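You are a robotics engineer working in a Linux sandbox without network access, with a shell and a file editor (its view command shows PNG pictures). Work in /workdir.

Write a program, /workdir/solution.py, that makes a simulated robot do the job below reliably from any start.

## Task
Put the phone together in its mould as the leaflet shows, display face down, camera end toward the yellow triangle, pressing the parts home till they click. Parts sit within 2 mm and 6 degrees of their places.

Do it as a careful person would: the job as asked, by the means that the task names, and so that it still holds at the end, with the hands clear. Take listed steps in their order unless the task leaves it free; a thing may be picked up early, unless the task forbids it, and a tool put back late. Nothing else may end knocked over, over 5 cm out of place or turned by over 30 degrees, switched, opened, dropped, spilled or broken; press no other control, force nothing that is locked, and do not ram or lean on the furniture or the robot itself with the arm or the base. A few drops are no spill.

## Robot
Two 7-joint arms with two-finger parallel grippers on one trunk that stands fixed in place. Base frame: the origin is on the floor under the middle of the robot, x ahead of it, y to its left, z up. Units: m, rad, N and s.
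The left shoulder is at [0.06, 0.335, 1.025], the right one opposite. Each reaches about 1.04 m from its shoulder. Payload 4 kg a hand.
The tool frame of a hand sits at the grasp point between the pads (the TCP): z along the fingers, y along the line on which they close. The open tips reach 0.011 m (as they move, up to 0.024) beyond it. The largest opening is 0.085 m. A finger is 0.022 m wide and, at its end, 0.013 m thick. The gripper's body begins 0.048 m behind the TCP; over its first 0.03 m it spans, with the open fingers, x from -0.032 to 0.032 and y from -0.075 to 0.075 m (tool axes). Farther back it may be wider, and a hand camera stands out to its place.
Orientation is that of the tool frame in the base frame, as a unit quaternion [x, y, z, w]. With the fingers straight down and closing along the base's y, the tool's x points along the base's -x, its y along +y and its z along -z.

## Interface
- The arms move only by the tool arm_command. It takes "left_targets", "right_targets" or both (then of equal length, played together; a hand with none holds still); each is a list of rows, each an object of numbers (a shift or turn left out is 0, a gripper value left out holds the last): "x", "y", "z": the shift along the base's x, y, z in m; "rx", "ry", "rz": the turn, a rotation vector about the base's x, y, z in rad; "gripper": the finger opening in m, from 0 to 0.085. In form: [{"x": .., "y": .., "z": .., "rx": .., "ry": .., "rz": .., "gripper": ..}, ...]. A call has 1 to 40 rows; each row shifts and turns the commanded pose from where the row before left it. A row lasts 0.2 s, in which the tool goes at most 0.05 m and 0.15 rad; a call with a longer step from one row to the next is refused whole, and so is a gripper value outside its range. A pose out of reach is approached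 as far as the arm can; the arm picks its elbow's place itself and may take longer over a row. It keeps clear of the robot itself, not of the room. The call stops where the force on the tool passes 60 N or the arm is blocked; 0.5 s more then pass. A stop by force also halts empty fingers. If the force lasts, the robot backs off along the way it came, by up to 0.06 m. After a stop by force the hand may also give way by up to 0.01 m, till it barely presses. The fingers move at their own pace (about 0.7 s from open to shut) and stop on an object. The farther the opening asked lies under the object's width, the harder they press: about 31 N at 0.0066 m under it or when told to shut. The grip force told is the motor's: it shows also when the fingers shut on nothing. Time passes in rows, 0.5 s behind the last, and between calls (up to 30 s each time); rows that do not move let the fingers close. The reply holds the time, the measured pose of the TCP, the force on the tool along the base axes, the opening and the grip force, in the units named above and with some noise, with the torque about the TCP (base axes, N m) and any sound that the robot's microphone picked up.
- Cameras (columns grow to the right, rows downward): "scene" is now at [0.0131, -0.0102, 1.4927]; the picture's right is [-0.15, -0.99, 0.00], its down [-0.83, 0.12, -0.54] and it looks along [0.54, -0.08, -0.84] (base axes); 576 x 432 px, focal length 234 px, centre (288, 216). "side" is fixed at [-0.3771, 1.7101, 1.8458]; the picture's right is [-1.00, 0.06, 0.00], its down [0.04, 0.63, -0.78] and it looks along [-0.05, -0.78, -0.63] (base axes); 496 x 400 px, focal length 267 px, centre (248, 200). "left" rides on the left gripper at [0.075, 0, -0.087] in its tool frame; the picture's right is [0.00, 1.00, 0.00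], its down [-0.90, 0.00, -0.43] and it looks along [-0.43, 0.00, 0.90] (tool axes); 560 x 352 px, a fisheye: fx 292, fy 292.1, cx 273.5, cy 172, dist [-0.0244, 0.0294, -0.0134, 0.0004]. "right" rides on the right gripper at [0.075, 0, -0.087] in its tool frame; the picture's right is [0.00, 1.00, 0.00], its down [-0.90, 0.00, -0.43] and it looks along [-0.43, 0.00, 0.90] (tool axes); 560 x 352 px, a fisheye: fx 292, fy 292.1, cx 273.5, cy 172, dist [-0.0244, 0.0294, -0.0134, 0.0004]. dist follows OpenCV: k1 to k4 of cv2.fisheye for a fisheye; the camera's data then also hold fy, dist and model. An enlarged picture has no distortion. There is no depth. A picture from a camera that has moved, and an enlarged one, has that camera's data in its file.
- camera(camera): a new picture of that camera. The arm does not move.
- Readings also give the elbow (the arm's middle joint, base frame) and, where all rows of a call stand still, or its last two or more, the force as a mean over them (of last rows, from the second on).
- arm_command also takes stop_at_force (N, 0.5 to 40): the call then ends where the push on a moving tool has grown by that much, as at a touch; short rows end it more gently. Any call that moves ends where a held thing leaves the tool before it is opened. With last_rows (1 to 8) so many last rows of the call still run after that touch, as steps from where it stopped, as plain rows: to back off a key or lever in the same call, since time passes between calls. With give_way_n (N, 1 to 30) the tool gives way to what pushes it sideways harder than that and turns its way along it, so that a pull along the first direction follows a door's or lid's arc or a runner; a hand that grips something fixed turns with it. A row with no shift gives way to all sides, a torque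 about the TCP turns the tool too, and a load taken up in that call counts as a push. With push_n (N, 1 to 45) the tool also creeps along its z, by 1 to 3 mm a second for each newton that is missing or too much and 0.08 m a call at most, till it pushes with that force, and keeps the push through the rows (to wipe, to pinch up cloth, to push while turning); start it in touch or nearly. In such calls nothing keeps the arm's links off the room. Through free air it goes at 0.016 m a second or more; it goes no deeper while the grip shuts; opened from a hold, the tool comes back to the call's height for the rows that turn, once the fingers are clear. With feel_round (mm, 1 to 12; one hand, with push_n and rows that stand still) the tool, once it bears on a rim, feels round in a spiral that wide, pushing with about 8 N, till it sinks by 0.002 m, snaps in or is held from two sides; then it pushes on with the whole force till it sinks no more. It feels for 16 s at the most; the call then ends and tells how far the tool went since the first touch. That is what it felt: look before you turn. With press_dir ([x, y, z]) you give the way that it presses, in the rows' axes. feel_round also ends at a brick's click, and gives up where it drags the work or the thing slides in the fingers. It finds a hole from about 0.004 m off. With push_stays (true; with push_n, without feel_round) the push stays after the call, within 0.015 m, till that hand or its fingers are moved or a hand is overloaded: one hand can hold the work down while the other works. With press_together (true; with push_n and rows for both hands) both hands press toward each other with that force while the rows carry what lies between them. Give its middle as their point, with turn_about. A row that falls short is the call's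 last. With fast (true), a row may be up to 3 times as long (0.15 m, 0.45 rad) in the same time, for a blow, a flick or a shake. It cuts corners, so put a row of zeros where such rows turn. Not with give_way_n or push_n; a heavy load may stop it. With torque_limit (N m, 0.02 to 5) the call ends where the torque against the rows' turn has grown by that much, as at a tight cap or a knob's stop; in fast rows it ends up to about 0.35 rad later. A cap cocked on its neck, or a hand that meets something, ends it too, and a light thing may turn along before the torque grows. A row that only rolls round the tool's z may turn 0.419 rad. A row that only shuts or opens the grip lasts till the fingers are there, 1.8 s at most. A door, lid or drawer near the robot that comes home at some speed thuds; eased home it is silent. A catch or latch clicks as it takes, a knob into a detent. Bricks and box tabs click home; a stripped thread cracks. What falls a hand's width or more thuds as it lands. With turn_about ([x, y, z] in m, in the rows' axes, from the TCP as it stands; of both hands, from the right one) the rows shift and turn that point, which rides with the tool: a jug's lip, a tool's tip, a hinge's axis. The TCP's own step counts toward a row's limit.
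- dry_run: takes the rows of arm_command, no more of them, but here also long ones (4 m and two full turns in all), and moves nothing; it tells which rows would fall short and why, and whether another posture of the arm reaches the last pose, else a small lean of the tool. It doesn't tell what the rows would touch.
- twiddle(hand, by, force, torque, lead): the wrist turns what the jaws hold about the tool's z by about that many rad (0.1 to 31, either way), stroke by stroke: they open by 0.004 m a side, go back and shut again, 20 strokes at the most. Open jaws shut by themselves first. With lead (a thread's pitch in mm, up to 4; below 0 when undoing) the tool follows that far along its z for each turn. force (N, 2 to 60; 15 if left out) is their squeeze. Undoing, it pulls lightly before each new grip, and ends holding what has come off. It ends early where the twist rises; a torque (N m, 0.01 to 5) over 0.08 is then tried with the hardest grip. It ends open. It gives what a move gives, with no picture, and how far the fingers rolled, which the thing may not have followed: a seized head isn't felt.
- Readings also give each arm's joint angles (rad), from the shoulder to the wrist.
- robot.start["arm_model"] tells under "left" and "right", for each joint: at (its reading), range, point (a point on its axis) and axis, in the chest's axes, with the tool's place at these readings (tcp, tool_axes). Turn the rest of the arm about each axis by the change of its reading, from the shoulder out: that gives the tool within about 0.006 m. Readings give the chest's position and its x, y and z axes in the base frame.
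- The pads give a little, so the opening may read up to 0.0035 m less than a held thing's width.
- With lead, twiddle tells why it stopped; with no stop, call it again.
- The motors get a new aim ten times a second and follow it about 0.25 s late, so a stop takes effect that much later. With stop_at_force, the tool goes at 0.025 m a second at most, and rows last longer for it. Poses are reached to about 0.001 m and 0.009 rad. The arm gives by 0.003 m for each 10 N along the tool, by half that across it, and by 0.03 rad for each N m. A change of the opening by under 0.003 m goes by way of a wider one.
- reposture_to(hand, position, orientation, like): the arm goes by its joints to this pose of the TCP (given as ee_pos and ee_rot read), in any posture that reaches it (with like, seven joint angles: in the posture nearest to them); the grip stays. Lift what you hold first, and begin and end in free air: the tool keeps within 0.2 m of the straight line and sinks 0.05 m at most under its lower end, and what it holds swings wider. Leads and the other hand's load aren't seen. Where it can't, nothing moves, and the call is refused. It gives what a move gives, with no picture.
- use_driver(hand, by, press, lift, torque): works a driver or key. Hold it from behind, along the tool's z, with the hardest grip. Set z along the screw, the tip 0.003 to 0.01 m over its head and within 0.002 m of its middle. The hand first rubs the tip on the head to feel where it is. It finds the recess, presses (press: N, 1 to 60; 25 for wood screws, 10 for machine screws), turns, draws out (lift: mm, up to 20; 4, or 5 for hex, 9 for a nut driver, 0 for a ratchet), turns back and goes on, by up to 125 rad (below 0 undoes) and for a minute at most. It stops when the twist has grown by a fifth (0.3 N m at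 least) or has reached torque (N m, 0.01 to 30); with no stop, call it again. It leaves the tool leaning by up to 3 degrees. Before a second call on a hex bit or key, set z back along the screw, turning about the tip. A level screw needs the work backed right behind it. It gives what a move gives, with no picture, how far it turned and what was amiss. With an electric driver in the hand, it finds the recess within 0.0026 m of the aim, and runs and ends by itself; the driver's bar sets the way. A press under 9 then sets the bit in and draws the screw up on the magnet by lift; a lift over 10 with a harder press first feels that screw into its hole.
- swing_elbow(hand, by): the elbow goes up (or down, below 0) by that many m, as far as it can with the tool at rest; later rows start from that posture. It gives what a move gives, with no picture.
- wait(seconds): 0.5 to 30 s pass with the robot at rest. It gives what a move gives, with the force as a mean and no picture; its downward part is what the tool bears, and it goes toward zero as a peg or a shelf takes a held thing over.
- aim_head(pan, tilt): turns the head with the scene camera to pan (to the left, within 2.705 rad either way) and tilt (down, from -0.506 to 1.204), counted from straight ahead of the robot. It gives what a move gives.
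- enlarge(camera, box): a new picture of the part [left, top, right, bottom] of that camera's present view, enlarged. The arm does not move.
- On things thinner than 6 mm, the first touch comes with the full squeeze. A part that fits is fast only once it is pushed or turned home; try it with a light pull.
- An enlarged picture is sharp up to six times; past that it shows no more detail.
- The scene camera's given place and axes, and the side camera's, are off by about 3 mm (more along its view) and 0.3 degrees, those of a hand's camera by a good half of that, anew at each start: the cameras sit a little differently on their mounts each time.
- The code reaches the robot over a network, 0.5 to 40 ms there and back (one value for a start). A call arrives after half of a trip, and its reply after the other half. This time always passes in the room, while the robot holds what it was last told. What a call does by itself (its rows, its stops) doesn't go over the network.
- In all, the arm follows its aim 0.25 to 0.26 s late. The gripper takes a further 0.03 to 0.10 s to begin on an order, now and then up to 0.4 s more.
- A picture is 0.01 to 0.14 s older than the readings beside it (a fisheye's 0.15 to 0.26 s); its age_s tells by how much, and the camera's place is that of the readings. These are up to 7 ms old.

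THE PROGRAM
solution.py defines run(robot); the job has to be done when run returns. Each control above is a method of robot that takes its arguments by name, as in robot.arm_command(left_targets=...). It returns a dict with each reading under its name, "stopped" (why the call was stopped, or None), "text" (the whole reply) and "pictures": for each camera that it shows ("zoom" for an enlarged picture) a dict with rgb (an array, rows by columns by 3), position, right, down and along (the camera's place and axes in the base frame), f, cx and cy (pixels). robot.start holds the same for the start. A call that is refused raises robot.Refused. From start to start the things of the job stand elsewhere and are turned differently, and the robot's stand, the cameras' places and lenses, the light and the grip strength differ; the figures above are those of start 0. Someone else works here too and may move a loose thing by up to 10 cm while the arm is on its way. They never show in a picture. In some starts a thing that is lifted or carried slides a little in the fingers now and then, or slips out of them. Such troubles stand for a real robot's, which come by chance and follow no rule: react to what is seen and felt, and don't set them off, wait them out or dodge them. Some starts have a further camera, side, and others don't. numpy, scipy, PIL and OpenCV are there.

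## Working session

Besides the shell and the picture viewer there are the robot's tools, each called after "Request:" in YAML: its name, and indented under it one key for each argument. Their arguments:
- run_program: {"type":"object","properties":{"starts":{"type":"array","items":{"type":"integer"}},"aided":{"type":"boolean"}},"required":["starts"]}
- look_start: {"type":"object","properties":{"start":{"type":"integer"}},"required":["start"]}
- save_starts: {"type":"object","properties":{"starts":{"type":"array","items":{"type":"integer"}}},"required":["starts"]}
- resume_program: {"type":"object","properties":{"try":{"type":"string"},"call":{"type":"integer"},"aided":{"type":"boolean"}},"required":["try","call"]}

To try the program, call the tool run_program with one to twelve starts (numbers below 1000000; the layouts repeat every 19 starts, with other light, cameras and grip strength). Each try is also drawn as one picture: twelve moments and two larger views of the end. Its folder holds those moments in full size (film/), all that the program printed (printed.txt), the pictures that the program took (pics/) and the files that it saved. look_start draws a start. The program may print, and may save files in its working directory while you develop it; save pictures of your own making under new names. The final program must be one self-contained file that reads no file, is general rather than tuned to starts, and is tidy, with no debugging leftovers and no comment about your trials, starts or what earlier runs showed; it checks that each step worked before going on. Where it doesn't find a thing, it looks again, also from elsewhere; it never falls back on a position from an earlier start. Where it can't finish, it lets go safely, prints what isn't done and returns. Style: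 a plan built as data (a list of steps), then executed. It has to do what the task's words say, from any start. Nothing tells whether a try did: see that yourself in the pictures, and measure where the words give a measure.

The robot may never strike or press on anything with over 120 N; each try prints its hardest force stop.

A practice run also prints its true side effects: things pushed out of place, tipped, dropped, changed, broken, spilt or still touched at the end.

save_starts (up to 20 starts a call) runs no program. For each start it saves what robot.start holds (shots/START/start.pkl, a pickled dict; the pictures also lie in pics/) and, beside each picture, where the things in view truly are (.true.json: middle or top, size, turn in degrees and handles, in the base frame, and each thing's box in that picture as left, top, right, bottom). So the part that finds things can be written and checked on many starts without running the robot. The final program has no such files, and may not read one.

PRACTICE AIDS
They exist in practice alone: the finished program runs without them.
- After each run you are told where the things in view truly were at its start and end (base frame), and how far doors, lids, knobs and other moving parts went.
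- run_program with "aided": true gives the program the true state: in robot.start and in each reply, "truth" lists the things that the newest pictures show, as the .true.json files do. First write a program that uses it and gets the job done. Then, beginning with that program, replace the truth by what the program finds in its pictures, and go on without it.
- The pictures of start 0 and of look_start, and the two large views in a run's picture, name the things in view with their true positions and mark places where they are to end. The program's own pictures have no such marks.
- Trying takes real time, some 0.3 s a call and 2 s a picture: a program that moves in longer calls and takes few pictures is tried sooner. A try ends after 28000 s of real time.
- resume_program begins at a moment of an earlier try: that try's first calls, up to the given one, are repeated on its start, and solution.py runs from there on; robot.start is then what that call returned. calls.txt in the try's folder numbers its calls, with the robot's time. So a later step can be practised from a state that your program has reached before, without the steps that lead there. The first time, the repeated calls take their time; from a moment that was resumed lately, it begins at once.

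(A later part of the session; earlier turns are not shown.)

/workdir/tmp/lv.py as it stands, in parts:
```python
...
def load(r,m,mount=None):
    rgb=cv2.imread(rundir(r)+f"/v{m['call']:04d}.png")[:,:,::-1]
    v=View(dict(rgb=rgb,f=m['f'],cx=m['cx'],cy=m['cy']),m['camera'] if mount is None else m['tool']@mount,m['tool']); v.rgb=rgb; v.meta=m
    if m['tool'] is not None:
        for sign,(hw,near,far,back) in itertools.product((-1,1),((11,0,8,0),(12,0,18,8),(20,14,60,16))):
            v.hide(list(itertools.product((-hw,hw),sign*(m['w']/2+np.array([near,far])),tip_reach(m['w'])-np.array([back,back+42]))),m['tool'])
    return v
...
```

```bash
cd /workdir; sed -n 1,340p src/d_job.py
```

```text
# ------------------------------------------------------------------ the plan

# A grip or a press names a place on the part (x, y) and whether the fingers close along its x or its y.
# A grip adds the height of the fingertips over the part's underside and the width between the pads.
# A part that clicks rests on its catch, that much over its seat, till it is pressed with up to that force.
Grip = namedtuple("Grip", "along x y tip width")
Press = namedtuple("Press", "along x y")
Way = namedtuple("Way", "worth bite grip tool")
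Step = namedtuple("Step", "part host seat symmetry grip catch force press")

PLAN = [
    Step("display", "mould", (0, 0, 0), 1, Grip("x", 0, 0, -2, 60), 0, 6, Press("x", 0, 0)),
    Step("middle frame", "display", (0, 0, 2.5), 1, Grip("x", 0, 0, -2, 60), 1.2, 14, Press("x", 0, -7)),
    Step("selfie camera", "middle frame", (14.5, 56, 3.5), 4, Grip("x", 0, 0, 0.2, 10), 0, 7, Press("x", 0, 0)),
    Step("earpiece", "middle frame", (0, 56, 3.5), 2, Grip("y", -3, 0, 0.6, 10), 0, 7, Press("y", -3, 0)),
    Step("main board", "middle frame", (0, 36.75, 3.5), 1, Grip("x", 0, -1, -2.4, 54), 1.2, 9, Press("y", 2, 0)),
    Step("wide camera", "main board", (-4.9, 38.9, 4.8), 4, Grip("x", 0, 0, -0.3, 9.8), 1.2, 7, Press("y", 0, 0)),
    Step("main camera", "main board", (-18.8, 38.9, 4.6), 4, Grip("y", -3.2, 0, 0.2, 12.8), 1.2, 7, Press("y", -3, 0)),
    Step("board cover", "main board", (15.1, 40.2, 5.8), 1, Grip("y", 0.5, 0, -1.2, 16.4), 1.2, 7, Press("y", 0.5, 0)),
    Step("vibration motor", "middle frame", (22.3, -44, 3.5), 0, Grip("x", 0, 0, 0.4, 9.2), 0, 7, Press("x", 0, 0)),
    Step("charging board", "middle frame", (7.2, -50.1, 3.9), 1, Grip("x", 0, -10.5, 0.9, 8.8), 1.2, 9, Press("x", 0, -5)),
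    Step("loudspeaker", "middle frame", (-12.2, -50.1, 3.9), 1, Grip("y", 0, 0, 1, 21.4), 1.2, 9, Press("y", 0, 0)),
    Step("port cover", "charging board", (7.2, -54.4, 4.8), 2, Grip("y", 1.5, 0, 0.5, 13), 1.2, 9, Press("x", 0, 0)),
    Step("battery", "middle frame", (0, -7.4, 3.9), 1, Grip("x", 0, 0, 0.8, 44), 1.2, 10, Press("x", -5, 0)),
    Step("link cable", "middle frame", (9.85, -7.5, 5.8), 1, Grip("x", 0, 0, -0.8, 11), 1.2, 9, Press("x", 0, 0)),
    Step("back", "middle frame", (0, 0, 3.5), 1, Grip("x", 0, 0, 2, 60), 1.2, 25, Press("x", 0, 0)),
    Step("lens cover", "back", (-12.35, 38.9, 10.4), 1, Grip("y", 0, 0, -1.2, 18), 1.2, 9, Press("y", 0, 0)),
]
SEATS = {"mould": (0, 0, 0), **{step.part: step.seat for step in PLAN}}

BENCH = 758      # rough height of the mould's bed, to aim the first looks
STAND = -5       # the parts' stands, over the bed
TABLE = slab(2000, 2000, -18, WOOD)
LEVELS = (STAND, -13, -18)      # the stands, the mats and the table
GROUNDS = (MAT, WOOD, METAL, FLOOR, TEAL)
TRIES = 10       # for each part
ROUNDS = 5       # of pressing and centring in each try
CLEAR = 24       # the fingertips cross the bench this high over the bed
SQUEEZE = 4      # the fingers are sent this far inside a part's width
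BITE = 1.7       # the pads ride over an edge that reaches less far up them
GIVE = 0.02      # how far the pads sink into what they touch, for each newton


# ------------------------------------------------------------------ the work


def better(plain, other, margin):
    """The plainer of two fits, unless the other is clearly better."""
    return other if other.support > plain.support + margin else plain


def locate(view, shape, guess, span, turn, ground=MAT):
    """Find a level shape near a guess in one view. Gives how well its colours match, and the fit of its edges."""
    score, frame = candidates(view, shape, guess[:3, 3], span, yaw_range(shape, yaw_of(guess), turn), ground)[0]
    frame = sweep([view], shape, frame, (1.6, 1.6, 0, 0, 0, 1.4))
    return score, refine([view], shape, frame, (2, 2, 0, 0, 0, 2))


def likeliest(shape, overviews, span, yaw, turn, grounds, count):
    """The places in the overviews that look most like a shape, as (hand, view, pose, colour of the ground)."""
    found = sorted(((score, hand, view, frame, ground) for hand, point, view in overviews for ground in grounds
                    for score, frame in candidates(view, shape, point, span, yaw_range(shape, yaw, turn), ground, count)),
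                   key=lambda entry: -entry[0])
    places = []
    for score, hand, view, frame, ground in found:
        if score > 0.3 and all(np.linalg.norm(frame[:2, 3] - other[:2, 3]) > 12 for _, _, other, _ in places):
            places.append((hand, view, frame, ground))
    return places[:count]


def triangulate(views, frames, shape):
    """Lift or lower the poses that two views found on one level till they meet. Gives the pose and the gap left."""
    tops = [carry(frame, (0, 0, height_of(shape) / 2)) for frame in frames]
    slopes = [(top - view.camera[:3, 3]) / (top - view.camera[:3, 3])[2] for top, view in zip(tops, views)]
    apart = slopes[0] - slopes[1]
    lift = (tops[1] - tops[0])[:2] @ apart[:2] / (apart @ apart)
    return pose(*slopes[1] * lift) @ frames[1], np.linalg.norm((tops[1] - tops[0] - lift * apart)[:2])


def headroom(things, tool, width, opening):
    """How far a tool has to rise for its fingers, at any gap from width to opening, to clear these things."""
    soles = [carry(tool, at_height(outline(-PAD_WIDTH / 2 - 0.3, PAD_WIDTH / 2 + 0.3,
                                           *sorted((sign * (width / 2 - 0.4), sign * (opening / 2 + depth)))),
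                                   tip_reach(width) - back))
             for sign in (-1, 1) for depth, back in ((PAD_DEPTH, 0), (14, 6))]
    return max(highest(things, sole) + 0.5 - sole[:, 2].min() for sole in soles)


def bite_of(flanks, tool, width):
    """How far up the pads a part reaches, on the side where it reaches less."""
    x, y, z = carry(inverse(tool), flanks).T
    return min(np.max(tip_reach(width) - z, where=(abs(x) < 9) & (abs(y - sign * width / 2) < 1.5), initial=0)
               for sign in (-1, 1))


def other_grips(flanks):
    """Grips all along the sides of a part, given by points on its edges."""
    for along, across, lengthwise in (("x", 0, 1), ("y", 1, 0)):
        half = np.abs(flanks[:, lengthwise]).max() + 2
        for offset in np.linspace(-half, half, 1 + 2 * int(half / 3)):
            between = flanks[np.abs(flanks[:, lengthwise] - offset) < 9]
            low, high = between[:, across].min(), between[:, across].max()
            if high - low < 78:
                yield Grip(along, *np.roll(((low + high) / 2, offset), across), between[:, 2].min() - 2, high - low)


def route(start, goal, stops, toll):
    """The stops on the cheapest way between two points, where toll(points) is the price of a millimetre there."""
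    nodes = np.vstack([start, goal, *stops])
    legs = nodes[None] - nodes[:, None]
    price = sum(toll(nodes[:, None] + share * legs) for share in np.linspace(0.02, 0.98, 25)) / 25
    before = shortest_path(price * np.linalg.norm(legs, axis=-1) + 20, indices=0, return_predecessors=True)[1]
    way = [before[1]]
    while way[0]:
        way.insert(0, before[way[0]])
    return nodes[way[1:]]


class Work:
    """What is known of the bench, and the things that the hands do on it."""

    def __init__(self, robot):
        self.robot = robot
        self.hands = [Hand(robot, "left"), Hand(robot, "right")]
        self.hand = self.hands[0]
        self.moulds, self.homes, self.mats, self.grains = {}, {}, [], {}
        self.built, self.play = ["mould"], {"mould": np.eye(4)}
        self.last_seen, self.held, self.failed = None, None, []

    @property
    def mould(self):
        return self.moulds[self.hand.name]

    @property
    def level(self):
        return self.mould[2, 3] + CLEAR

    def use(self, hand):
        if hand is not self.hand:
            self.hand.park()
            self.hand = hand

    def scene(self, origin=(0, 0, 0), without=None):
        """The mould with what is built so far, counted from a place in it."""
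        return [p for name in self.built if name != without
                for p in moved(SHAPES[name], pose(*np.subtract(SEATS[name], origin)))]

    def waiting(self, step):
        """The other parts that still lie on their stands, with their poses in the mould's frame."""
        return {name: home for name, home in self.homes.items() if name != step.part and name not in self.built}

    def clutter(self, step):
        """All that stands on the bench but this part, in the mould's frame."""
        return (TABLE + self.mats + self.scene()
                + [p for name, home in self.homes.items() for p in moved(stand_of(SHAPES[name]), home)]
                + [p for name, home in self.waiting(step).items() for p in moved(SHAPES[name], home)])

    def seat_of(self, step):
        """Where a part belongs, given how the part that takes it lies."""
        return self.mould @ self.play[step.host] @ pose(*step.seat)

    def fingers_at(self, place, z, opening, frame, *later):
        """The tool's pose at a place on a part, leaning as far as it must to reach the part there and later."""
        turn = self.hand.side * np.pi / 2 * (place.along == "y")
        for lean in LEANS:
            grasp = upright(pose(place.x, place.y, z, turn) @ rigid(turn=(lean, 0, 0)), opening)
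            if all(self.hand.reaches(where @ grasp) for where in (frame, *later)):
                return frame @ grasp
        raise Trouble("the arm does not reach there")

    def beside(self, tool, frame, side):
        """A second viewpoint on a part: on that side of the first, unless the other is easier to reach."""
        sides = [tool @ pose(-45, 55 * sign, -20) for sign in (side, -side)]
        if not self.hand.reaches(sides[0]):
            sides.sort(key=lambda other: np.linalg.norm(other[:3, 3] - self.hand.shoulder))
        return self.hand.reachable(sides[0], frame[:3, 3])

    # finding the mould

    def prepare(self):
        for hand in self.hands:
            hand.park()
            hand.unwind()
        for guess in self.mould_guesses():
            try:
                overviews = []
                for hand in self.hands:
                    self.use(hand)
                    guess = self.moulds[hand.name] = self.measure_mould(guess)
                    overviews += self.survey_board()
                return self.map_parts(overviews)
            except Trouble as trouble:
                print("mould:", trouble)
        raise Trouble("the mould was not found")

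    def mould_guesses(self):
        shape = SHAPES["mould"]
        for pan in (0, 0.4, -0.4):
            self.robot.aim_head(pan=pan, tilt=0.94)
            rows, columns = self.robot.start["pictures"]["scene"]["rgb"].shape[:2]
            box = [int(size * share) for share in (0.34, 0.66) for size in (columns, rows)]
            picture = self.robot.enlarge(camera="scene", box=box)["pictures"]["zoom"]
            view = View(picture, camera_pose(picture))
            middle = view.camera[:3, 3] + view.camera[:3, 2] * (BENCH - view.camera[2, 3]) / view.camera[2, 2]
            for _, guess in candidates(view, shape, middle, 260, yaw_range(shape, -np.pi / 2, 0.7), WOOD, 2):
                yield guess

    def measure_mould(self, guess):
        """Touch the bed for its height, then fit the mould and the camera's seat on the hand to several views."""
        hand, shape, views, fits = self.hand, SHAPES["mould"], [], []
        for heading, lean, y, distance in ((0, 0.45, 0, 215), (0, 0.8, 10, 215), (0, 0.55, 50, 150), (1, 0.55, 50, 150), (1, 0.75, -30, 215),
                                           (1, 0.3, 0, 260), (1.6, 0.55, 0, 180)):
            hand.aim(carry(guess, (0, y, 0)), yaw_of(guess) + heading * hand.side * np.pi / 2, lean, distance, guess[2, 3] + 30)
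            views.append(hand.look(carry(guess, outline(-40, 40, -75, 95) @ np.eye(2, 3))))
            if not fits:
                guess = self.touch_bed(locate(views[0], shape, guess, 30, 0.12, WOOD)[1])
            fits.append(locate(views[-1], shape, guess, 15, 0.06, WOOD)[1])
            guess = fits[0].pose
        corners, mount = bounds(shape) * 0.6, MOUNT

        def apply(numbers):
            return shaken(mount, numbers[:6], 150), shaken(guess, (*numbers[6:8], 0, 0, 0, numbers[8]), 70)

        def seen_at(numbers):
            seat, mould = apply(numbers)
            return [inverse(view.tool @ seat) @ mould for view in views]

        def misses(numbers):
            return np.concatenate([(view.pixels(carry(seen, corners)) - view.project(corners, fit.pose)).ravel() * fit.support
                                   for view, fit, seen in zip(views, fits, seen_at(numbers))] + [numbers[:6]])

        mount, guess = apply(least_squares(misses, np.zeros(9), loss="soft_l1", f_scale=2).x)
        for reaches in ((2, 1.5, 1), (1, 0.7, 0.5, 0.4)):
            for view in views:
                view.camera = view.tool @ mount
            numbers, support = align(views, [visible_edges(view, shape, guess) for view in views], seen_at,
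                                     (1.5, 1.5, 1.5, 0.6, 0.6, 0.6, 5, 5, 5), reaches)
            mount, guess = apply(numbers)
        if support < 0.55:
            raise Trouble("its edges do not fit the pictures")
        hand.mount = mount
        return guess

    def touch_bed(self, fit):
        if fit.support < 0.35:
            raise Trouble("it is not where it seemed to be")
        hand = self.hand
        hand.travel(upright(raised(fit.pose, 20), 0), fit.pose[2, 3] + 30, 0)
        if hand.feel(upright(raised(fit.pose, -12), 0), 1, 3):
            raise Trouble("its bed was not felt")
        heights = []
        for force in (4, 6, 8):
            hand.bear(force, 3, 1.1)
            hand.rest()
            heights.append(hand.tips[2] + GIVE * hand.push)
        return raised(fit.pose, np.mean(heights) - fit.pose[2, 3])

    # finding a part

    def survey(self, points, turn=0):
        """Overviews of the bench round these points."""
        overviews = []
        for point in points:
            self.hand.aim(point, yaw_of(self.mould) + turn * self.hand.side, 0.45, 270, self.level + 40)
            overviews.append((self.hand, point, self.hand.look(point + outline(-105, 105, -105, 105) @ np.eye(2, 3))))
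        return overviews

    def beside_mould(self, *places):
        """Points on the hand's own side of the mould."""
        return [carry(self.mould, (-out * self.hand.side, y, STAND)) for out, y in places]

    def survey_board(self):
        return self.survey(self.beside_mould((145, -45), (145, 85)))

    def map_parts(self, overviews):
        """Note where each part waits, and from that where the mats lie."""
        for step in PLAN:
            shape = SHAPES[step.part]
            for hand, view, guess, _ in likeliest(shape, overviews, 110, yaw_of(self.mould), 0.25, [MAT], 1):
                self.homes[step.part] = inverse(self.moulds[hand.name]) @ locate(view, shape, guess, 4, 0.1)[1].pose
        for hand in self.hands:
            homes = {name: home for name, home in self.homes.items() if home[0, 3] * hand.side < 0}
            self.mats += mat_of(homes) if homes else []

    def guesses(self, step):
        """Where a part may lie, as (hand, pose, colour of the ground): first where it was, then ever farther."""
        shape, yaw, any_turn = SHAPES[step.part], yaw_of(self.mould), np.pi / (step.symmetry or 100)

        def places(*search):
            return [(hand, guess, ground) for hand, _, guess, ground in likeliest(shape, *search)]

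        if self.last_seen is None and step.part in self.homes:
            hand = self.hands[int(self.homes[step.part][0, 3] > 0)]
            yield hand, self.moulds[hand.name] @ self.homes[step.part], MAT
        for turn in (0, 1.3) if self.last_seen is not None else ():
            near = self.survey([np.append(self.last_seen[:2, 3], self.mould[2, 3] + STAND)], turn)
            yield from places(near, 45, yaw_of(self.last_seen), 0.5, GROUNDS, 2)
            yield from places(near, 110, yaw, any_turn, GROUNDS, 2)
        for hand in sorted(self.hands, key=lambda other: other is not self.hand):
            self.use(hand)
            around = self.survey_board() + self.survey(self.beside_mould((0, 0), (60, 150), (60, -120), (270, 20)))
            yield from places(around, 110, yaw, any_turn, GROUNDS, 3)

    def sight(self, step, guess, ground):
        """Look at a part from the side and from just above it. Gives the views and the level pose that they agree on."""
        hand, shape, grip = self.hand, SHAPES[step.part], step.grip
        views, frames, opening = [], [], grip.width + 12
        level = max(self.level, guess[2, 3] + 26)
        for aside in (True, False):
            above = self.fingers_at(grip, level - guess[2, 3], opening, guess)
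            inward = 1 if carry(inverse(above), self.mould[:3, 3])[1] > 0 else -1
            hand.travel(self.beside(above, guess, inward) if aside else above, level, opening)
            views.append(hand.look(carry(guess, bounds(shape, 14))))
            score, fit = locate(views[-1], shape, guess, 18, 0.15, ground)
            if score < 0.35:
                raise Trouble("it is not where it was seen")
            guess = fit.pose
            frames.append(guess)
        for name, other in SHAPES.items() if score + fit.support < 1.4 else ():
            if name != step.part and 0.6 < radius_of(other) / radius_of(shape) < 1.7:
                rival_score, rival = locate(views[-1], other, guess, 4, np.pi, ground)
                if rival_score + rival.support > max(score + fit.support + 0.3, 1.4):
                    raise Trouble(f"what was seen is the {name}")
        return views, *triangulate(views, frames, shape)

    def inspect(self, step, guess, ground):
        """Measure how a part lies."""
        shape = SHAPES[step.part]
        views, frame, gap = self.sight(step, guess, ground)
        if 4 < abs(frame[2, 3] - guess[2, 3]) < 30 and gap < 6:
            views, frame, gap = self.sight(step, frame, ground)
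        if gap > 6 or not -22 < frame[2, 3] - self.mould[2, 3] < 25:
            raise Trouble("the views of it do not agree")
        fit = refine(views, shape, frame, (2, 2, 2, 0, 0, 2))
        if fit.support < 0.62 or self.last_seen is not None:
            leans = radius_of(shape) * np.minimum(0.65, 12 / bounds(shape)[-1, 1::-1])
            frame = sweep(views, shape, frame, (3, 3, 3, *leans, 1.75 * bool(step.symmetry)), grain=1)
            frame = sweep(views, shape, frame, (0.8, 0.8, 0.8, 1.4, 1.4, 0.7 * bool(step.symmetry)))
            fit = better(fit, refine(views, shape, frame, (1, 1, 1, 1, 1, bool(step.symmetry))), 0.05)
        if fit.support < 0.5:
```

```bash
cd /workdir; sed -n 340,660p src/d_job.py
```

```text
        if fit.support < 0.5:
            raise Trouble("its edges do not fit the pictures")
        lies, things = inverse(self.mould) @ fit.pose, self.clutter(step)
        support = max(highest(things, carry(lies, at_height(p.outline, 0))) - p.low for p in shape)
        rise = min(np.subtract((support, *LEVELS), lies[2, 3]), key=abs)
        if abs(rise) < 2.4 and tilt_of(fit.pose) * radius_of(shape) < 1:
            ray = carry(fit.pose, (0, 0, height_of(shape))) - views[1].camera[:3, 3]
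            fit = refine(views[1:], shape, pose(*ray * rise / ray[2]) @ levelled(fit.pose), (2, 2, 0, 0, 0, 2))
        return self.oriented(step, fit.pose)

    def oriented(self, step, frame):
        """Of the poses in which a part looks the same, take the one most in line with the kit."""
        grain = self.grains.setdefault(self.hand.name, yaw_of(frame))
        turn = yaw_of(frame) - grain
        return frame @ pose(yaw=(wrap(turn, 2 * np.pi / step.symmetry) if step.symmetry else 0) - turn)

    def find(self, step):
        for hand, guess, ground in self.guesses(step):
            self.use(hand)
            try:
                self.last_seen = self.inspect(step, self.oriented(step, guess), ground)
                return self.last_seen
            except Trouble as trouble:
                print(f"{step.part}: {trouble}")
                self.last_seen = guess if self.last_seen is None else self.last_seen
        raise Trouble(f"the {step.part} was not found")

    # moving a part

    def ways(self, step, frame):
        """The ways to take a part where it lies, best first. The tips go down till they just press on what is there."""
        shape, local = SHAPES[step.part], inverse(self.mould)
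        flanks, ways = carry(frame, flanks_of(shape)), []
        area = carry(local @ frame, bounds(shape, 40))
        at_home = np.linalg.norm((local @ frame - self.homes[step.part])[:3, 3]) < 2.5 and tilt_of(frame) < 0.05
        things = TABLE if at_home else [p for p in self.clutter(step) if highest([p], area) > -np.inf]
        choices = [(step.grip, frame)] + [(grip, basis) for basis in (frame, levelled(frame))[:1 + (tilt_of(frame) > 0.05)]
                                          for grip in other_grips(carry(inverse(basis), flanks))]
        for grip, basis in choices:
            usual = grip is step.grip
            later = self.seat_of(step) if usual else self.mould @ self.homes[step.part]
            try:
                tool = self.fingers_at(grip, grip.tip, grip.width, basis, later @ inverse(frame) @ basis)
            except Trouble:
                continue
            rise = max(headroom(things, local @ tool, grip.width, grip.width + 5) - 0.5, 0)
            bite = bite_of(flanks, raised(tool, rise), grip.width)
            failures = sum(np.abs(tool - other)[:3, :3].max() < 0.3 and np.linalg.norm((tool - other)[:2, 3]) < 7
                           for other in self.failed)
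            worth = min(bite, 3) + 1.2 * usual - 0.7 * failures - 0.015 * np.hypot(grip.x, grip.y) - 3 * (bite < BITE)
            ways.append(Way(worth, bite, grip, raised(tool, max(rise - 0.8, 0))))
        if not ways:
            raise Trouble("the arm does not reach it")
        return sorted(ways, key=lambda way: -way.worth)

    def pick(self, step, frame, way):
        """Take a part and lift it."""
        hand, grip, target = self.hand, way.grip, way.tool
        self.failed.append(target)
        hand.move(raised(target, max(self.level - carry(target, (0, 0, tip_reach(grip.width)))[2], 20)), grip.width + 5)
        hand.feel(raised(target, 1), 4)
        for attempt in range(3):
            if hand.settle(target, 0.4, 0.012) > max(way.bite - 1.3, 1.5):
                raise Trouble("the fingers met something on the way down")
            before = hand.tool
            hand.grip(grip.width - SQUEEZE)
            if abs(hand.tool[2, 3] - before[2, 3]) < 0.45 or hand.push > 2.5 or attempt == 2:
                break
            hand.grip(grip.width + 5)
        askew = turn_of(inverse(target) @ hand.tool)[2]
        held = inverse(hand.tool) @ frame @ pose(grip.x, grip.y, 0, -askew) @ pose(-grip.x, -grip.y)
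        if abs(hand.opening - grip.width) > 1.4 + 0.3 * grip.width * tilt_of(frame) ** 2:
            hand.grip(hand.opening + 5)
            raise Trouble("the fingers did not close on it")
        held[1, 3] -= carry(held, (grip.x * (grip.along == "y"), grip.y * (grip.along == "x"), 0))[1]
        self.held, lowest = held, min(hand.tips[2], *carry(frame, bounds(SHAPES[step.part]))[:, 2])
        hand.move(raised(hand.tool, 4), stride=2)
        hand.move(raised(hand.tool, self.level - lowest - 4), stride=8)
        self.in_hand(step)
        self.failed.pop()

    def transport(self, step, target):
        """Bring the held part to a pose of the tool, going round the parts that wait rather than over them."""
        hand, shape = self.hand, SHAPES[step.part]
        start, goal = ((inverse(self.mould) @ tool @ self.held)[:2, 3] for tool in (hand.tool, target))
        above = raised(target, max(self.level - carry(target, (0, 0, tip_reach(step.grip.width)))[2], 0))
        near = [(inverse(home), bounds(SHAPES[name])[-1, :2] + bounds(shape, 9)[-1, :2])
                for name, home in self.waiting(step).items() if home[0, 3] * hand.side < 0]

        def at(point):
            return pose(*self.mould[:3, :2] @ (point - goal)) @ above

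        def toll(points):
            return 1 + 8 * sum((np.abs(points @ to[:2, :2].T + to[:2, 3]) < size).all(-1) for to, size in near)

        corners = np.array([start, goal] + [home[:2, 3] for home in self.homes.values() if home[0, 3] * hand.side < 0])
        grid = itertools.product(*(np.arange(low, high, 12) for low, high in zip(corners.min(0), corners.max(0))))
        for point in route(start, goal, [point for point in grid if hand.reaches(at(point))], toll):
            hand.move(at(point), stride=25)
        hand.travel(target, self.level, stride=25)

    def put_back(self, step):
        """Set the held part on its stand."""
        hand, home = self.hand, self.mould @ self.homes[step.part]
        self.transport(step, raised(home, 18) @ inverse(self.unrolled(step)))
        self.in_hand(step)
        target = raised(home, 0.8) @ inverse(self.unrolled(step))
        hand.feel(raised(target, 1.5), 3, 2.5)
        hand.settle(target, 0.5, 0.02)
        hand.grip(hand.opening + 3)
        self.last_seen, self.held = home, None
        hand.move(raised(hand.tool, 9), stride=3)

    def let_go(self, step):
        """After trouble: set a part that is still held down, and lift the hand clear."""
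        hand = self.hand
        hand.rest()
        if self.held is not None:
            self.last_seen = hand.tool @ self.held
            if hand.reading("finger_force") > 4 and hand.opening > 3:
                try:
                    self.put_back(step)
                except Trouble:
                    self.last_seen = hand.tool @ self.held
                    hand.feel(raised(hand.tool, -45), 3, 2.5)
                    hand.grip(hand.opening + 4)
        self.held = None
        hand.move(raised(hand.tool, max(self.level - hand.tips[2], 5)), stride=8)

    def in_hand(self, step, around=()):
        """Measure how the held part sits between the fingers. Gives the view."""
        hand, shape = self.hand, SHAPES[step.part]
        view = hand.look(carry(hand.tool @ self.held, bounds(shape, 16)))
        axes, frame = [0, 1, 2, 3, 4, 5] if step.grip.along == "x" else [1, 0, 2, 4, 3, 5], view.tool @ self.held
        slack = np.take((0.4, 0.4, 0.03, 0.03, 0.3, 0.002 * radius_of(shape)), axes)
        fit = refine([view], shape, frame, slack, around)
        slid = sweep([view], shape, frame, np.take((0.4, 8, 0, 0, 0.7, 0), axes), around)
        if not np.allclose(slid, frame):
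            fit = better(fit, refine([view], shape, slid, slack, around), 0.1)
        if fit.support > 0.45:
            self.held = inverse(view.tool) @ fit.pose
        elif hand.reading("finger_force") < 4:
            raise Trouble("it is not between the fingers")
        return view

    def register(self, step, view, frame):
        """Measure where a part's host lies in a view, leaving out the pixels that the part covers."""
        shape, seat, hidden = SHAPES[step.part], SEATS[step.host], view.hidden.copy()
        view.hide(bounds(shape, 0.3), frame)
        around, start = self.scene(seat, step.host), self.mould @ self.play[step.host] @ pose(*seat)
        fit = refine([view], SHAPES[step.host], sweep([view], SHAPES[step.host], start, (1.2, 1.2, 0, 0, 0, 0), around),
                     (0.5, 0.5, 0, 0, 0, 0.3), around)
        view.hidden = hidden
        play = inverse(self.mould) @ fit.pose @ inverse(pose(*seat))
        if fit.support > 0.45 and np.abs(carry(play, seat) - seat).max() < 2.3:
            self.play[step.host] = play

    def unrolled(self, step):
        """The held part's pose, were it not rolled between the pads; it falls level as they open."""
        across = np.eye(3)["xy".index(step.grip.along)]
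        rolled = self.held[:3, :3] @ across
        return self.held @ rigid(turn=np.cross(across, self.held[2, :3]) * -rolled[2])

    def drop_of(self, step):
        """How high over its seat a part has to be let go."""
        tool = pose(*step.seat) @ inverse(self.unrolled(step))
        return max(headroom(self.scene(), tool, step.grip.width, step.grip.width + 2), step.catch + 0.6)

    def lay(self, step):
        """Carry the held part over its seat, line it up by sight, lower it and let go."""
        hand, height, spare, clicks = self.hand, 9, 0, self.hand.clicks
        within = 0.45 if step.host == "mould" else 0.22

        def over():
            return raised(self.seat_of(step), height) @ inverse(self.unrolled(step))

        self.transport(step, over())
        for attempt in range(5):
            view = self.in_hand(step, self.scene(np.add(step.seat, (0, 0, height))))
            self.register(step, view, view.tool @ self.held)
            if attempt and np.abs(hand.miss(over())[0][:2]).max() < within + 0.05 * attempt:
                break
            spare += 0.6 * hand.rubs
            height = self.drop_of(step) + spare
            if not attempt or hand.rubs:
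                hand.move(raised(over(), 3 if hand.rubs else 2), stride=4)
            hand.settle(over(), within, max(within / radius_of(SHAPES[step.part]), 0.0035))
            if hand.clicks > clicks:
                break
        hand.grip(step.grip.width + 1.5)
        self.last_seen, self.held = self.seat_of(step), None
        hand.move(raised(hand.tool, 9), stride=3)

    def examine(self, step, loose):
        """Look at a part at its seat; at a loose one, which may be tilted, also from the side. Gives its pose there."""
        hand, shape, around, views = self.hand, SHAPES[step.part], self.scene(step.seat), []
        opening, turn = step.grip.width + 24, bool(step.symmetry)
        above = self.fingers_at(step.grip, height_of(shape) + 14, opening, self.seat_of(step))
        for viewpoint in (self.beside(above, self.seat_of(step), hand.side), above) if loose else (above,):
            hand.travel(viewpoint, self.mould[2, 3] + 14, opening)
            views.append(hand.look(carry(self.seat_of(step), bounds(shape, 16))))
        frame = self.seat_of(step)
        if loose:
            frame = sweep(views, shape, raised(frame, 1.4), (4, 4, 1.6, 1.4, 1.4, 1.4 * turn), around, 0.8)
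        frame = sweep(views, shape, frame, (0.8, 0.8, 0.8, 0.7, 0.7, 0.7 * turn) if loose else (3, 3, 0, 0, 0, 2.1 * turn), around)
        self.register(step, views[-1], frame)
        fit = refine(views, shape, frame, (1, 1, 1, 1, 1, turn) if loose else (1, 1, 0.02, 0.1, 0.1, turn), around)
        if fit.support < 0.4:
            raise Trouble("it does not lie at its seat")
        return inverse(self.seat_of(step)) @ fit.pose

    def centre(self, step, lies):
        """Pinch a part that has missed its seat, which squares it, and shift it over.

        One that hangs on a rib is taken a little beyond the middle, toward its low side, so that it drops in.
        """
        hand, grip, seat = self.hand, step.grip, self.seat_of(step)
        across = np.eye(3)["xy".index(grip.along)]
        along = np.array([1, 1, 0]) - across
        aim = np.append(-0.4 * np.sign(lies[2, :2]) * (np.abs(lies[2, :2]) > 0.06), 0)
        opening = grip.width + 3 + 2 * abs((lies[:3, 3] - aim) @ across) + PAD_WIDTH * abs(yaw_of(lies))
        target = self.fingers_at(grip, lies[2, 3] + grip.tip, grip.width, seat @ pose(*aim * across + lies[:3, 3] * along))
        target = raised(target, max(headroom(self.scene(), inverse(self.mould) @ target, grip.width, opening), 0))
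        hand.travel(raised(target, 10), self.mould[2, 3] + 16, opening)
        hand.feel(raised(target, 1), 4)
        hand.settle(target, 0.25, 0.012)
        hand.grip(grip.width - SQUEEZE / 2)
        shift = seat[:3, :3] @ ((aim - lies[:3, 3]) * along)
        if aim @ along:
            hand.drag(shift)
        elif np.linalg.norm(shift) > 0.3:
            hand.settle(pose(*shift) @ target, 0.22, 0.012)
        hand.grip(grip.width + 1.5)
        hand.move(raised(hand.tool, 9), stride=3)

    def press(self, step, force):
        """Press on a part's seat with the shut fingertips. Gives how proud the part still stands."""
        hand, spot, seat = self.hand, step.press, self.seat_of(step)
        pads = carry(pose(spot.x, spot.y, 0, np.pi / 2 * (spot.along == "y")),
                     at_height(outline(-PAD_DEPTH, PAD_DEPTH, -PAD_WIDTH / 2, PAD_WIDTH / 2), 0))
        top = max(highest(SHAPES[step.part], pads), highest(self.scene(step.seat), pads))
        target = self.fingers_at(spot, top, 0, seat)
        hand.travel(raised(target, 12), seat[2, 3] + top + 12, 0)
        hand.grip(0)
        if hand.feel(raised(target, 3.2), 4, 3):
            hand.settle(raised(target, 3), 0.6, 0.02)
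        hand.bear(force, 6, 1.3)
        proud = hand.tips[2] + GIVE * hand.push - seat[2, 3] - top
        hand.move(raised(hand.tool, 12), stride=3)
        return proud

    def fasten(self, step):
        """Press a part that lies at its seat home, till height, sight and sound agree that it is."""
        for attempt in range(ROUNDS):
            proud = self.press(step, step.force + min(attempt, 2))
            silent = bool(step.catch) and self.hand.clicks <= self.hand.pops
            loose = proud > 0.7 or silent and (attempt < 2 or proud > 0.3)
            lies = self.examine(step, loose)
            shift, turn = np.hypot(*lies[:2, 3]), abs(yaw_of(lies))
            if not loose and shift < 1.3 and turn < 0.075:
                return lies
            if not loose or shift > 0.45 or turn > 0.03 or tilt_of(lies) > 0.06:
                self.centre(step, lies)
        raise Trouble("it does not go home")

    def at_seat(self, step, frame):
        """Whether a part lies so near its seat that pinching and pressing should bring it home."""
        lies = inverse(self.seat_of(step)) @ frame
        return np.hypot(*lies[:2, 3]) < 3 and lies[2, 3] < 3 and (not step.symmetry or abs(yaw_of(lies)) * radius_of(SHAPES[step.part]) < 2)

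    def install(self, step):
        self.last_seen, self.failed, stuck = None, [], False
        for hand in self.hands:
            hand.clicks = hand.pops = 0
        for attempt in range(TRIES):
            frame, taken = self.find(step), step
            if step.part not in self.homes or not attempt and abs(frame[2, 3] - self.mould[2, 3] - STAND) < 1:
                self.homes[step.part] = levelled(inverse(self.mould) @ frame)
            try:
                if stuck or not self.at_seat(step, frame):
                    stuck, self.hand.clicks, self.hand.pops = False, 0, 0
                    way = self.ways(step, frame)[0]
                    taken = step._replace(grip=way.grip)
                    self.pick(taken, frame, way)
                    if way.grip is not step.grip:
                        self.put_back(taken)
                        continue
                    self.lay(step)
                stuck = True
                lies = self.fasten(step)
                self.play[step.part] = inverse(self.mould) @ self.seat_of(step) @ pose(*lies[:2, 3], 0, yaw_of(lies)) @ inverse(pose(*step.seat))
                self.built.append(step.part)
                return
            except Trouble as trouble:
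                print(f"{step.part}: {trouble}")
                self.let_go(taken)
        raise Trouble(f"the {step.part} could not be put in")


def run(robot):
    work = Work(robot)
    try:
        work.prepare()
        for step in PLAN:
            work.install(step)
    except (Trouble, robot.Refused) as trouble:
        print(f"Stopped: {trouble}.")
    work.hand.park()
    missing = [step.part for step in PLAN if step.part not in work.built]
    print("Not put in: " + ", ".join(missing) if missing else "The phone is put together.")
```

```bash
cd /workdir; ls runs | tail -8; cat tmp/e15.py; cat runs/044*/log.txt | cut -c1-220 | head -60; head -30 runs/043_start22/log.txt | cut -c1-200; head -12 runs/043_start22/calls.txt | cut -c1-300
```

```text
039_start0
039_start2
040_start0
041_start0
042_start0
043_start22
043_start23
044_start22

def _run(robot):
    robot.start['arm_model'] = pickle.load(open('/workdir/shots/3/start.pkl', 'rb'))['arm_model']
    w = Work(robot); h = w.hand = w.hands[1]; h.rest(); M = pose(505, -65.2, 757.8, -np.pi / 2)
    def show(s): print('R', s, h.reading('joint angles'), h.reading('elbow'), h.tool[:3, 3])
    show('now')
    def tgt(heading, lean, y, distance):
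        camera = pose(*carry(M, (0, y, 0)), yaw_of(M) - heading * np.pi / 2) @ DOWNWARD @ rigid(turn=(0, -lean, 0)) @ pose(z=-distance, yaw=np.pi / 2)
        return camera @ inverse(MOUNT)
    T = tgt(1, 0.75, -30, 215); print('R target', T[:3, 3], np.linalg.norm(carry(T, h.wrist) - h.shoulder))
    print('R', robot.dry_run(right_targets=h.rows_to(T, 45))['text'].replace('\n', ' ')[:140]); print(robot.dry_run(right_targets=h.rows_to(T, 45))['text'])
    h.move(T); show('moved'); print(h.readings['text'])
    h.park(); show('parked')
    h.readings = robot.reposture_to(hand='right', position=(h.tool[:3, 3] / 1000).tolist(), orientation=[0, 1, 0, 0], like=(POSTURE * (-1, 1, 1, 1, 1, 1, 1)).tolist()); show('reposture')
    for v in ((0, 0.45, 0, 215), (1, 0.55, 50, 150), (1, 0.75, -30, 215), (1, 0.3, 0, 260), (1.6, 0.55, 0, 180)):
        T = tgt(*v); h.move(T); show(f'{v} {np.linalg.norm(h.tool[:3,3]-T[:3,3]):.1f}')
    h.park(); show('parked')
    h = w.hand = w.hands[0]; h.rest(); show('left')
TAIL = 50
R now [ 3.06 -1.39  1.59  1.43  1.46  1.65  0.76] [ 0.47 -0.35  1.11] [557.6 -72.3 809.6]
R target [475.   -16.42 854.39] 599.5665943450439
R right hand would fall short: row 1, 2, 3, 4, 5, 6 (row 1: joint 1 at its end (1 is at the shoulder); short by 0.018 m and 0.087 rad; another
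right hand would fall short: row 1, 2, 3, 4, 5, 6 (row 1: joint 1 at its end (1 is at the shoulder); short by 0.018 m and 0.087 rad; another posture of the arm reaches the last pose)
R moved [ 3.06 -1.39  1.59  1.43  1.46  1.65  0.75] [ 0.47 -0.35  1.11] [557.6 -72.3 809.5]
time_s: 91.4
left_ee_pos: [0.4109, 0.4104, 1.0054]
left_ee_rot: [0.001, 1.0, 0.0, 0.0]
left_ft_force: [-0.2, 0.3, 0.0]
left_torque: [-0.01, -0.01, -0.02]
left_grip_width: 0.085
left_finger_force: 0.0
left_joint angles: [-1.026, 0.319, -1.031, 1.784, 0.291, 1.203, 3.054]
left_elbow: [0.1173, 0.4424, 1.4251]
right_ee_pos: [0.5576, -0.0723, 0.8095]
right_ee_rot: [0.499, 0.865, -0.025, 0.045]
right_ft_force: [0.7, 0.6, -0.3]
right_torque: [0.01, -0.01, -0.01]
right_grip_width: 0.0853
right_finger_force: 0.0
right_joint angles: [3.061, -1.386, 1.59, 1.426, 1.456, 1.653, 0.754]
right_elbow: [0.4724, -0.3512, 1.1085]
right hand out of reach, approached as far as the arm can: row 1 (row 1: joint 1 at its end (1 is at the shoulder); short by 0.018 m and 0.087 rad)
right joints allow a turn about the tool's z of: [3.84, -2.269]
chest position: [-0.0001, 0.0, 1.0248]
chest axes: [[1.0, 0.0, 0.0], [0.0, 1.0, 0.0], [0.0, 0.0, 1.0]]
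head pan, tilt: [0.0, 0.942]
R parked [ 2.15 -1.25  0.94  1.83  1.03  2.04  2.06] [ 0.28 -0.66  1.16] [ 410.4 -410.8 1003.4]
R reposture [-1.18  0.72 -1.64  1.79  0.73  1.46  2.55] [ 0.15 -0.59  1.35] [ 410.5 -410.8 1003. ]
R (0, 0.45, 0, 215) 0.5 [-0.04  0.95 -1.13  1.56  0.9   1.22  1.89] [ 0.4  -0.35  1.27] [487.1 -65.4 864.9]
R (1, 0.55, 50, 150) 0.6 [ 0.19  0.98 -0.69  1.31  0.71  1.16  0.57] [ 0.4  -0.27  1.26] [555.1 -71.1 807. ]
R (1, 0.75, -30, 215) 1.7 [ 0.47  0.93 -0.63  1.25  0.68  1.41  0.39] [ 0.36 -0.19  1.28] [475.8 -15.  853.9]
R (1, 0.3, 0, 260) 1.0 [-0.02  0.76 -0.89  1.5   0.53  1.06  0.63] [ 0.35 -0.34  1.33] [504.8 -50.8 909.5]
R (1.6, 0.55, 0, 180) 0.8 [ 0.28  0.86 -0.5   1.36  0.42  1.13 -0.23] [ 0.37 -0.25  1.3 ] [513.2 -58.4 832.7]
R parked [-1.2   0.64 -1.56  1.78  0.65  1.39  2.65] [ 0.14 -0.56  1.36] [ 410.9 -410.5 1003.9]
R left [-1.03  0.32 -1.03  1.78  0.29  1.2   3.05] [0.12 0.44 1.43] [ 410.8  410.5 1005.4]
    ov1 locate mould s=0.90 at [505.73 -65.76 758.  ] deg [ -0.     0.   -90.04] moved [-0.12 -0.09 -0.  ]
      score 0.83
  [10] arm_command ['stopped in row 22 (left hand): the force on the tool changed by as much as was asked; the commanded pose now l']
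  [13] bear(3): clicks 0 -0.1/2 -0.1/4 -0.2/5 tips [506.25 -64.94 757.62] w=0.0 gf=29.0 F=[-1.5  1.1  4.7]
  [15] bear(1): clicks 0 -0.2/8 tips [506.25 -64.9  757.62] w=0.0 gf=28.2 F=[-1.8  1.7  8. ]
  [17] bear(1): clicks 0 -0.2/11 tips [506.25 -64.94 757.62] w=0.0 gf=29.1 F=[-2.4  3.3 10.8]
    ov2 locate mould s=0.91 at [505.79 -65.76 757.78] deg [ -0.     0.   -90.04] moved [ 0.    0.05 -0.  ]
      score 0.82
    ov3 locate mould s=0.94 at [505.66 -65.86 757.78] deg [ -0.     0.   -89.93] moved [ 0.1  -0.13  0.  ]
      score 0.82
    ov4 locate mould s=0.93 at [505.4  -66.27 757.78] deg [  0.    -0.   -90.04] moved [0.11 0.3  0.  ]
      score 0.66
    ov5 locate mould s=0.63 at [505.61 -64.83 757.78] deg [  0.   0. -90.] moved [-0.24  0.26 -0.  ]
      score 0.66
    ov6 locate mould s=0.62 at [505.09 -64.92 757.78] deg [ -0.     0.   -90.01] moved [ 0.27 -0.04 -0.  ]
      score 0.71
    ov7 locate mould s=0.87 at [505.05 -64.69 757.78] deg [  0.     0.   -90.04] moved [-0.02 -0.03  0.  ]
      score 0.83
    ov8 locate mould s=0.93 at [504.88 -64.12 757.78] deg [  0.   0. -90.] moved [ 0.24  0.17 -0.  ]
      score 0.73
  [39] measure_mould(35): [504.98 -65.18 757.78] -90.12 mount [ 1.71 -0.29 -0.68] [ 0.7  -5.11  0.56]
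    ov9 locate mould s=0.81 at [505.34 -65.36 757.78] deg [ -0.     0.   -90.09] moved [ 0.18 -0.04 -0.  ]
      score 0.82
  [53] arm_command ['stopped in row 23 (right hand): the force on the tool changed by as much as was asked; the commanded pose now ']
  [55] bear(2): clicks 0 -0.0/3 -0.0/5 tips [505.25 -66.04 757.82] w=0.1 gf=20.2 F=[-0.2 -0.8  5.1]
  [57] bear(1): clicks 0 -0.1/7 tips [505.25 -66.04 757.72] w=0.1 gf=20.2 F=[-0.2 -1.2  7.1]
  [59] bear(1): clicks 0 -0.1/8 tips [505.25 -66.04 757.72] w=0.1 gf=20.4 F=[-1.  -1.6  8. ]
    ov10 locate mould s=0.77 at [505.33 -65.37 757.89] deg [ -0.     0.   -90.08] moved [ 0.01 -0.01 -0.  ]
      score 0.82
    ov11 locate mould s=0.86 at [505.29 -65.21 757.89] deg [ -0.    0.  -90.1] moved [-0.16 -0.04 -0.  ]
1 2.5 s arm_command
2 3.6 s arm_command
3 4.8 s aim_head
4 4.8 s enlarge
5 9.6 s arm_command
6 10.7 s wait
7 10.7 s enlarge
8 11.8 s arm_command
9 12.9 s arm_command
10 17.9 s arm_command
11 19.0 s arm_command
12 20.1 s arm_command
```

Request:
save_starts:
  starts: [22,41,60]

```text
shots/22: start.pkl, pics/000_scene.true.json, pics/000_right.true.json, pics/000_left.true.json, pics/000_side.true.json
shots/41: start.pkl, pics/000_scene.true.json, pics/000_right.true.json, pics/000_left.true.json, pics/000_side.true.json
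shots/60: start.pkl, pics/000_scene.true.json, pics/000_right.true.json, pics/000_left.true.json, pics/000_side.true.json
```

```bash
cd /workdir; python3 -c "
import pickle,numpy as np
for k in list(range(19))+[22,41,60]:
    s=pickle.load(open(f'shots/{k}/start.pkl','rb')); print(k, s['left_joint angles'], s['right_joint angles'], np.round(s['right_ee_pos'],2), np.round(s['chest position'],3))
s=pickle.load(open('shots/0/start.pkl','rb')); print(s['arm_model']['right']['range'])
"
```

```text
0 [0.051, 0.52, -0.492, 1.401, 0.248, 1.281, 2.585] [0.564, 0.562, 0.96, 1.482, -0.466, 1.339, -2.71] [ 0.54 -0.34  0.99] [0.    0.    1.025]
1 [-0.066, 0.291, -0.67, 1.45, 0.182, 1.463, 2.539] [-0.417, 0.574, -1.037, 1.564, 0.508, 1.297, 2.45] [ 0.49 -0.23  0.99] [ 0.    -0.     1.025]
2 [0.106, 0.328, -0.524, 1.429, 0.164, 1.428, 2.512] [-0.84, 0.634, -1.546, 1.581, 0.634, 1.546, 2.423] [ 0.45 -0.31  1.05] [ 0.    -0.     1.025]
3 [0.115, 0.606, -0.574, 1.274, 0.321, 1.353, 2.466] [-0.726, 0.672, -1.473, 1.597, 0.672, 1.489, 2.358] [ 0.46 -0.28  1.03] [-0.     0.     1.025]
4 [0.433, 0.677, -0.316, 0.834, 0.195, 1.653, 2.477] [0.283, 0.572, 0.881, 1.438, -0.443, 1.339, -2.52] [ 0.54 -0.45  0.99] [-0.    -0.     1.025]
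5 [0.243, 0.351, -0.394, 1.396, 0.134, 1.421, 2.506] [-0.709, 0.63, -1.222, 1.538, 0.597, 1.396, 2.585] [ 0.5  -0.33  1.01] [-0.    -0.     1.025]
6 [-0.216, 0.429, -0.677, 1.478, 0.272, 1.33, 2.66] [-0.042, 0.586, -0.712, 1.37, 0.379, 1.323, 2.464] [ 0.52 -0.15  0.99] [-0.     0.     1.025]
7 [-0.41, 0.49, -0.972, 1.491, 0.408, 1.375, 2.555] [0.03, 0.365, -0.639, 1.503, 0.22, 1.346, 2.457] [ 0.44 -0.13  1.04] [-0.    -0.     1.025]
8 [-0.178, 0.531, -0.826, 1.354, 0.386, 1.419, 2.506] [-0.602, 0.548, -1.297, 1.424, 0.525, 1.555, 2.484] [ 0.48 -0.26  1.08] [0.    0.    1.025]
9 [0.112, 0.525, -0.48, 1.257, 0.236, 1.415, 2.569] [-0.696, 0.705, -1.454, 1.628, 0.707, 1.45, 2.316] [ 0.47 -0.28  1.01] [0.    0.    1.025]
10 [-0.134, 0.548, -0.761, 1.417, 0.38, 1.325, 2.498] [-0.387, 0.565, -1.096, 1.403, 0.499, 1.47, 2.449] [ 0.5  -0.22  1.05] [-0.    -0.     1.025]
11 [0.049, 0.49, -0.469, 1.374, 0.222, 1.33, 2.618] [-0.606, 0.634, -1.36, 1.513, 0.62, 1.492, 2.382] [ 0.48 -0.26  1.04] [-0.     0.     1.025]
12 [0.016, 0.578, -0.677, 1.276, 0.354, 1.407, 2.473] [0.531, 0.478, 1.152, 1.396, -0.435, 1.539, -2.552] [ 0.5  -0.41  1.07] [ 0.    -0.     1.025]
13 [0.141, 0.604, -0.532, 1.276, 0.302, 1.339, 2.478] [-0.766, 0.614, -1.477, 1.543, 0.611, 1.539, 2.429] [ 0.46 -0.29  1.06] [ 0.    -0.     1.025]
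14 [-0.044, 0.195, -0.49, 1.545, 0.093, 1.426, 2.688] [-0.129, 0.326, -0.764, 1.524, 0.229, 1.382, 2.489] [ 0.43 -0.16  1.06] [ 0.    -0.     1.025]
15 [0.426, 0.456, -0.283, 1.375, 0.126, 1.328, 2.431] [-0.806, 0.689, -1.543, 1.637, 0.691, 1.501, 2.356] [ 0.45 -0.3   1.03] [ 0.    -0.     1.025]
16 [-0.091, 0.501, -0.597, 1.504, 0.29, 1.227, 2.595] [-0.681, 0.6, -1.4, 1.503, 0.592, 1.531, 2.431] [ 0.47 -0.28  1.06] [-0.     0.     1.025]
17 [-0.171, 0.513, -0.764, 1.41, 0.354, 1.358, 2.538] [0.195, 0.349, -0.456, 1.381, 0.152, 1.445, 2.496] [ 0.44 -0.12  1.07] [ 0.    -0.     1.025]
18 [-0.082, 0.265, -0.642, 1.492, 0.159, 1.435, 2.578] [-0.337, 0.606, -0.927, 1.433, 0.485, 1.344, 2.529] [ 0.53 -0.23  1.  ] [0.    0.    1.025]
22 [0.187, 0.618, -0.504, 1.236, 0.291, 1.358, 2.47] [1.957, -0.634, 1.307, 1.653, 0.613, 1.656, 2.494] [ 0.41 -0.36  1.09] [-0.     0.     1.025]
41 [0.243, 0.408, -0.459, 1.422, 0.182, 1.353, 2.435] [0.452, 0.641, 1.21, 1.365, -0.593, 1.529, -2.435] [ 0.54 -0.43  1.03] [-0.     0.     1.025]
60 [0.367, 0.648, -0.374, 0.918, 0.222, 1.607, 2.482] [-0.885, 0.579, -1.546, 1.536, 0.579, 1.587, 2.494] [ 0.44 -0.32  1.08] [-0.    -0.     1.025]
[[-3.05433, 3.05433], [-2.19911, 2.19911], [-3.05433, 3.05433], [0.03491, 2.53073], [-3.05433, 3.05433], [-2.04204, 2.04204], [-3.05433, 3.05433]]
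```

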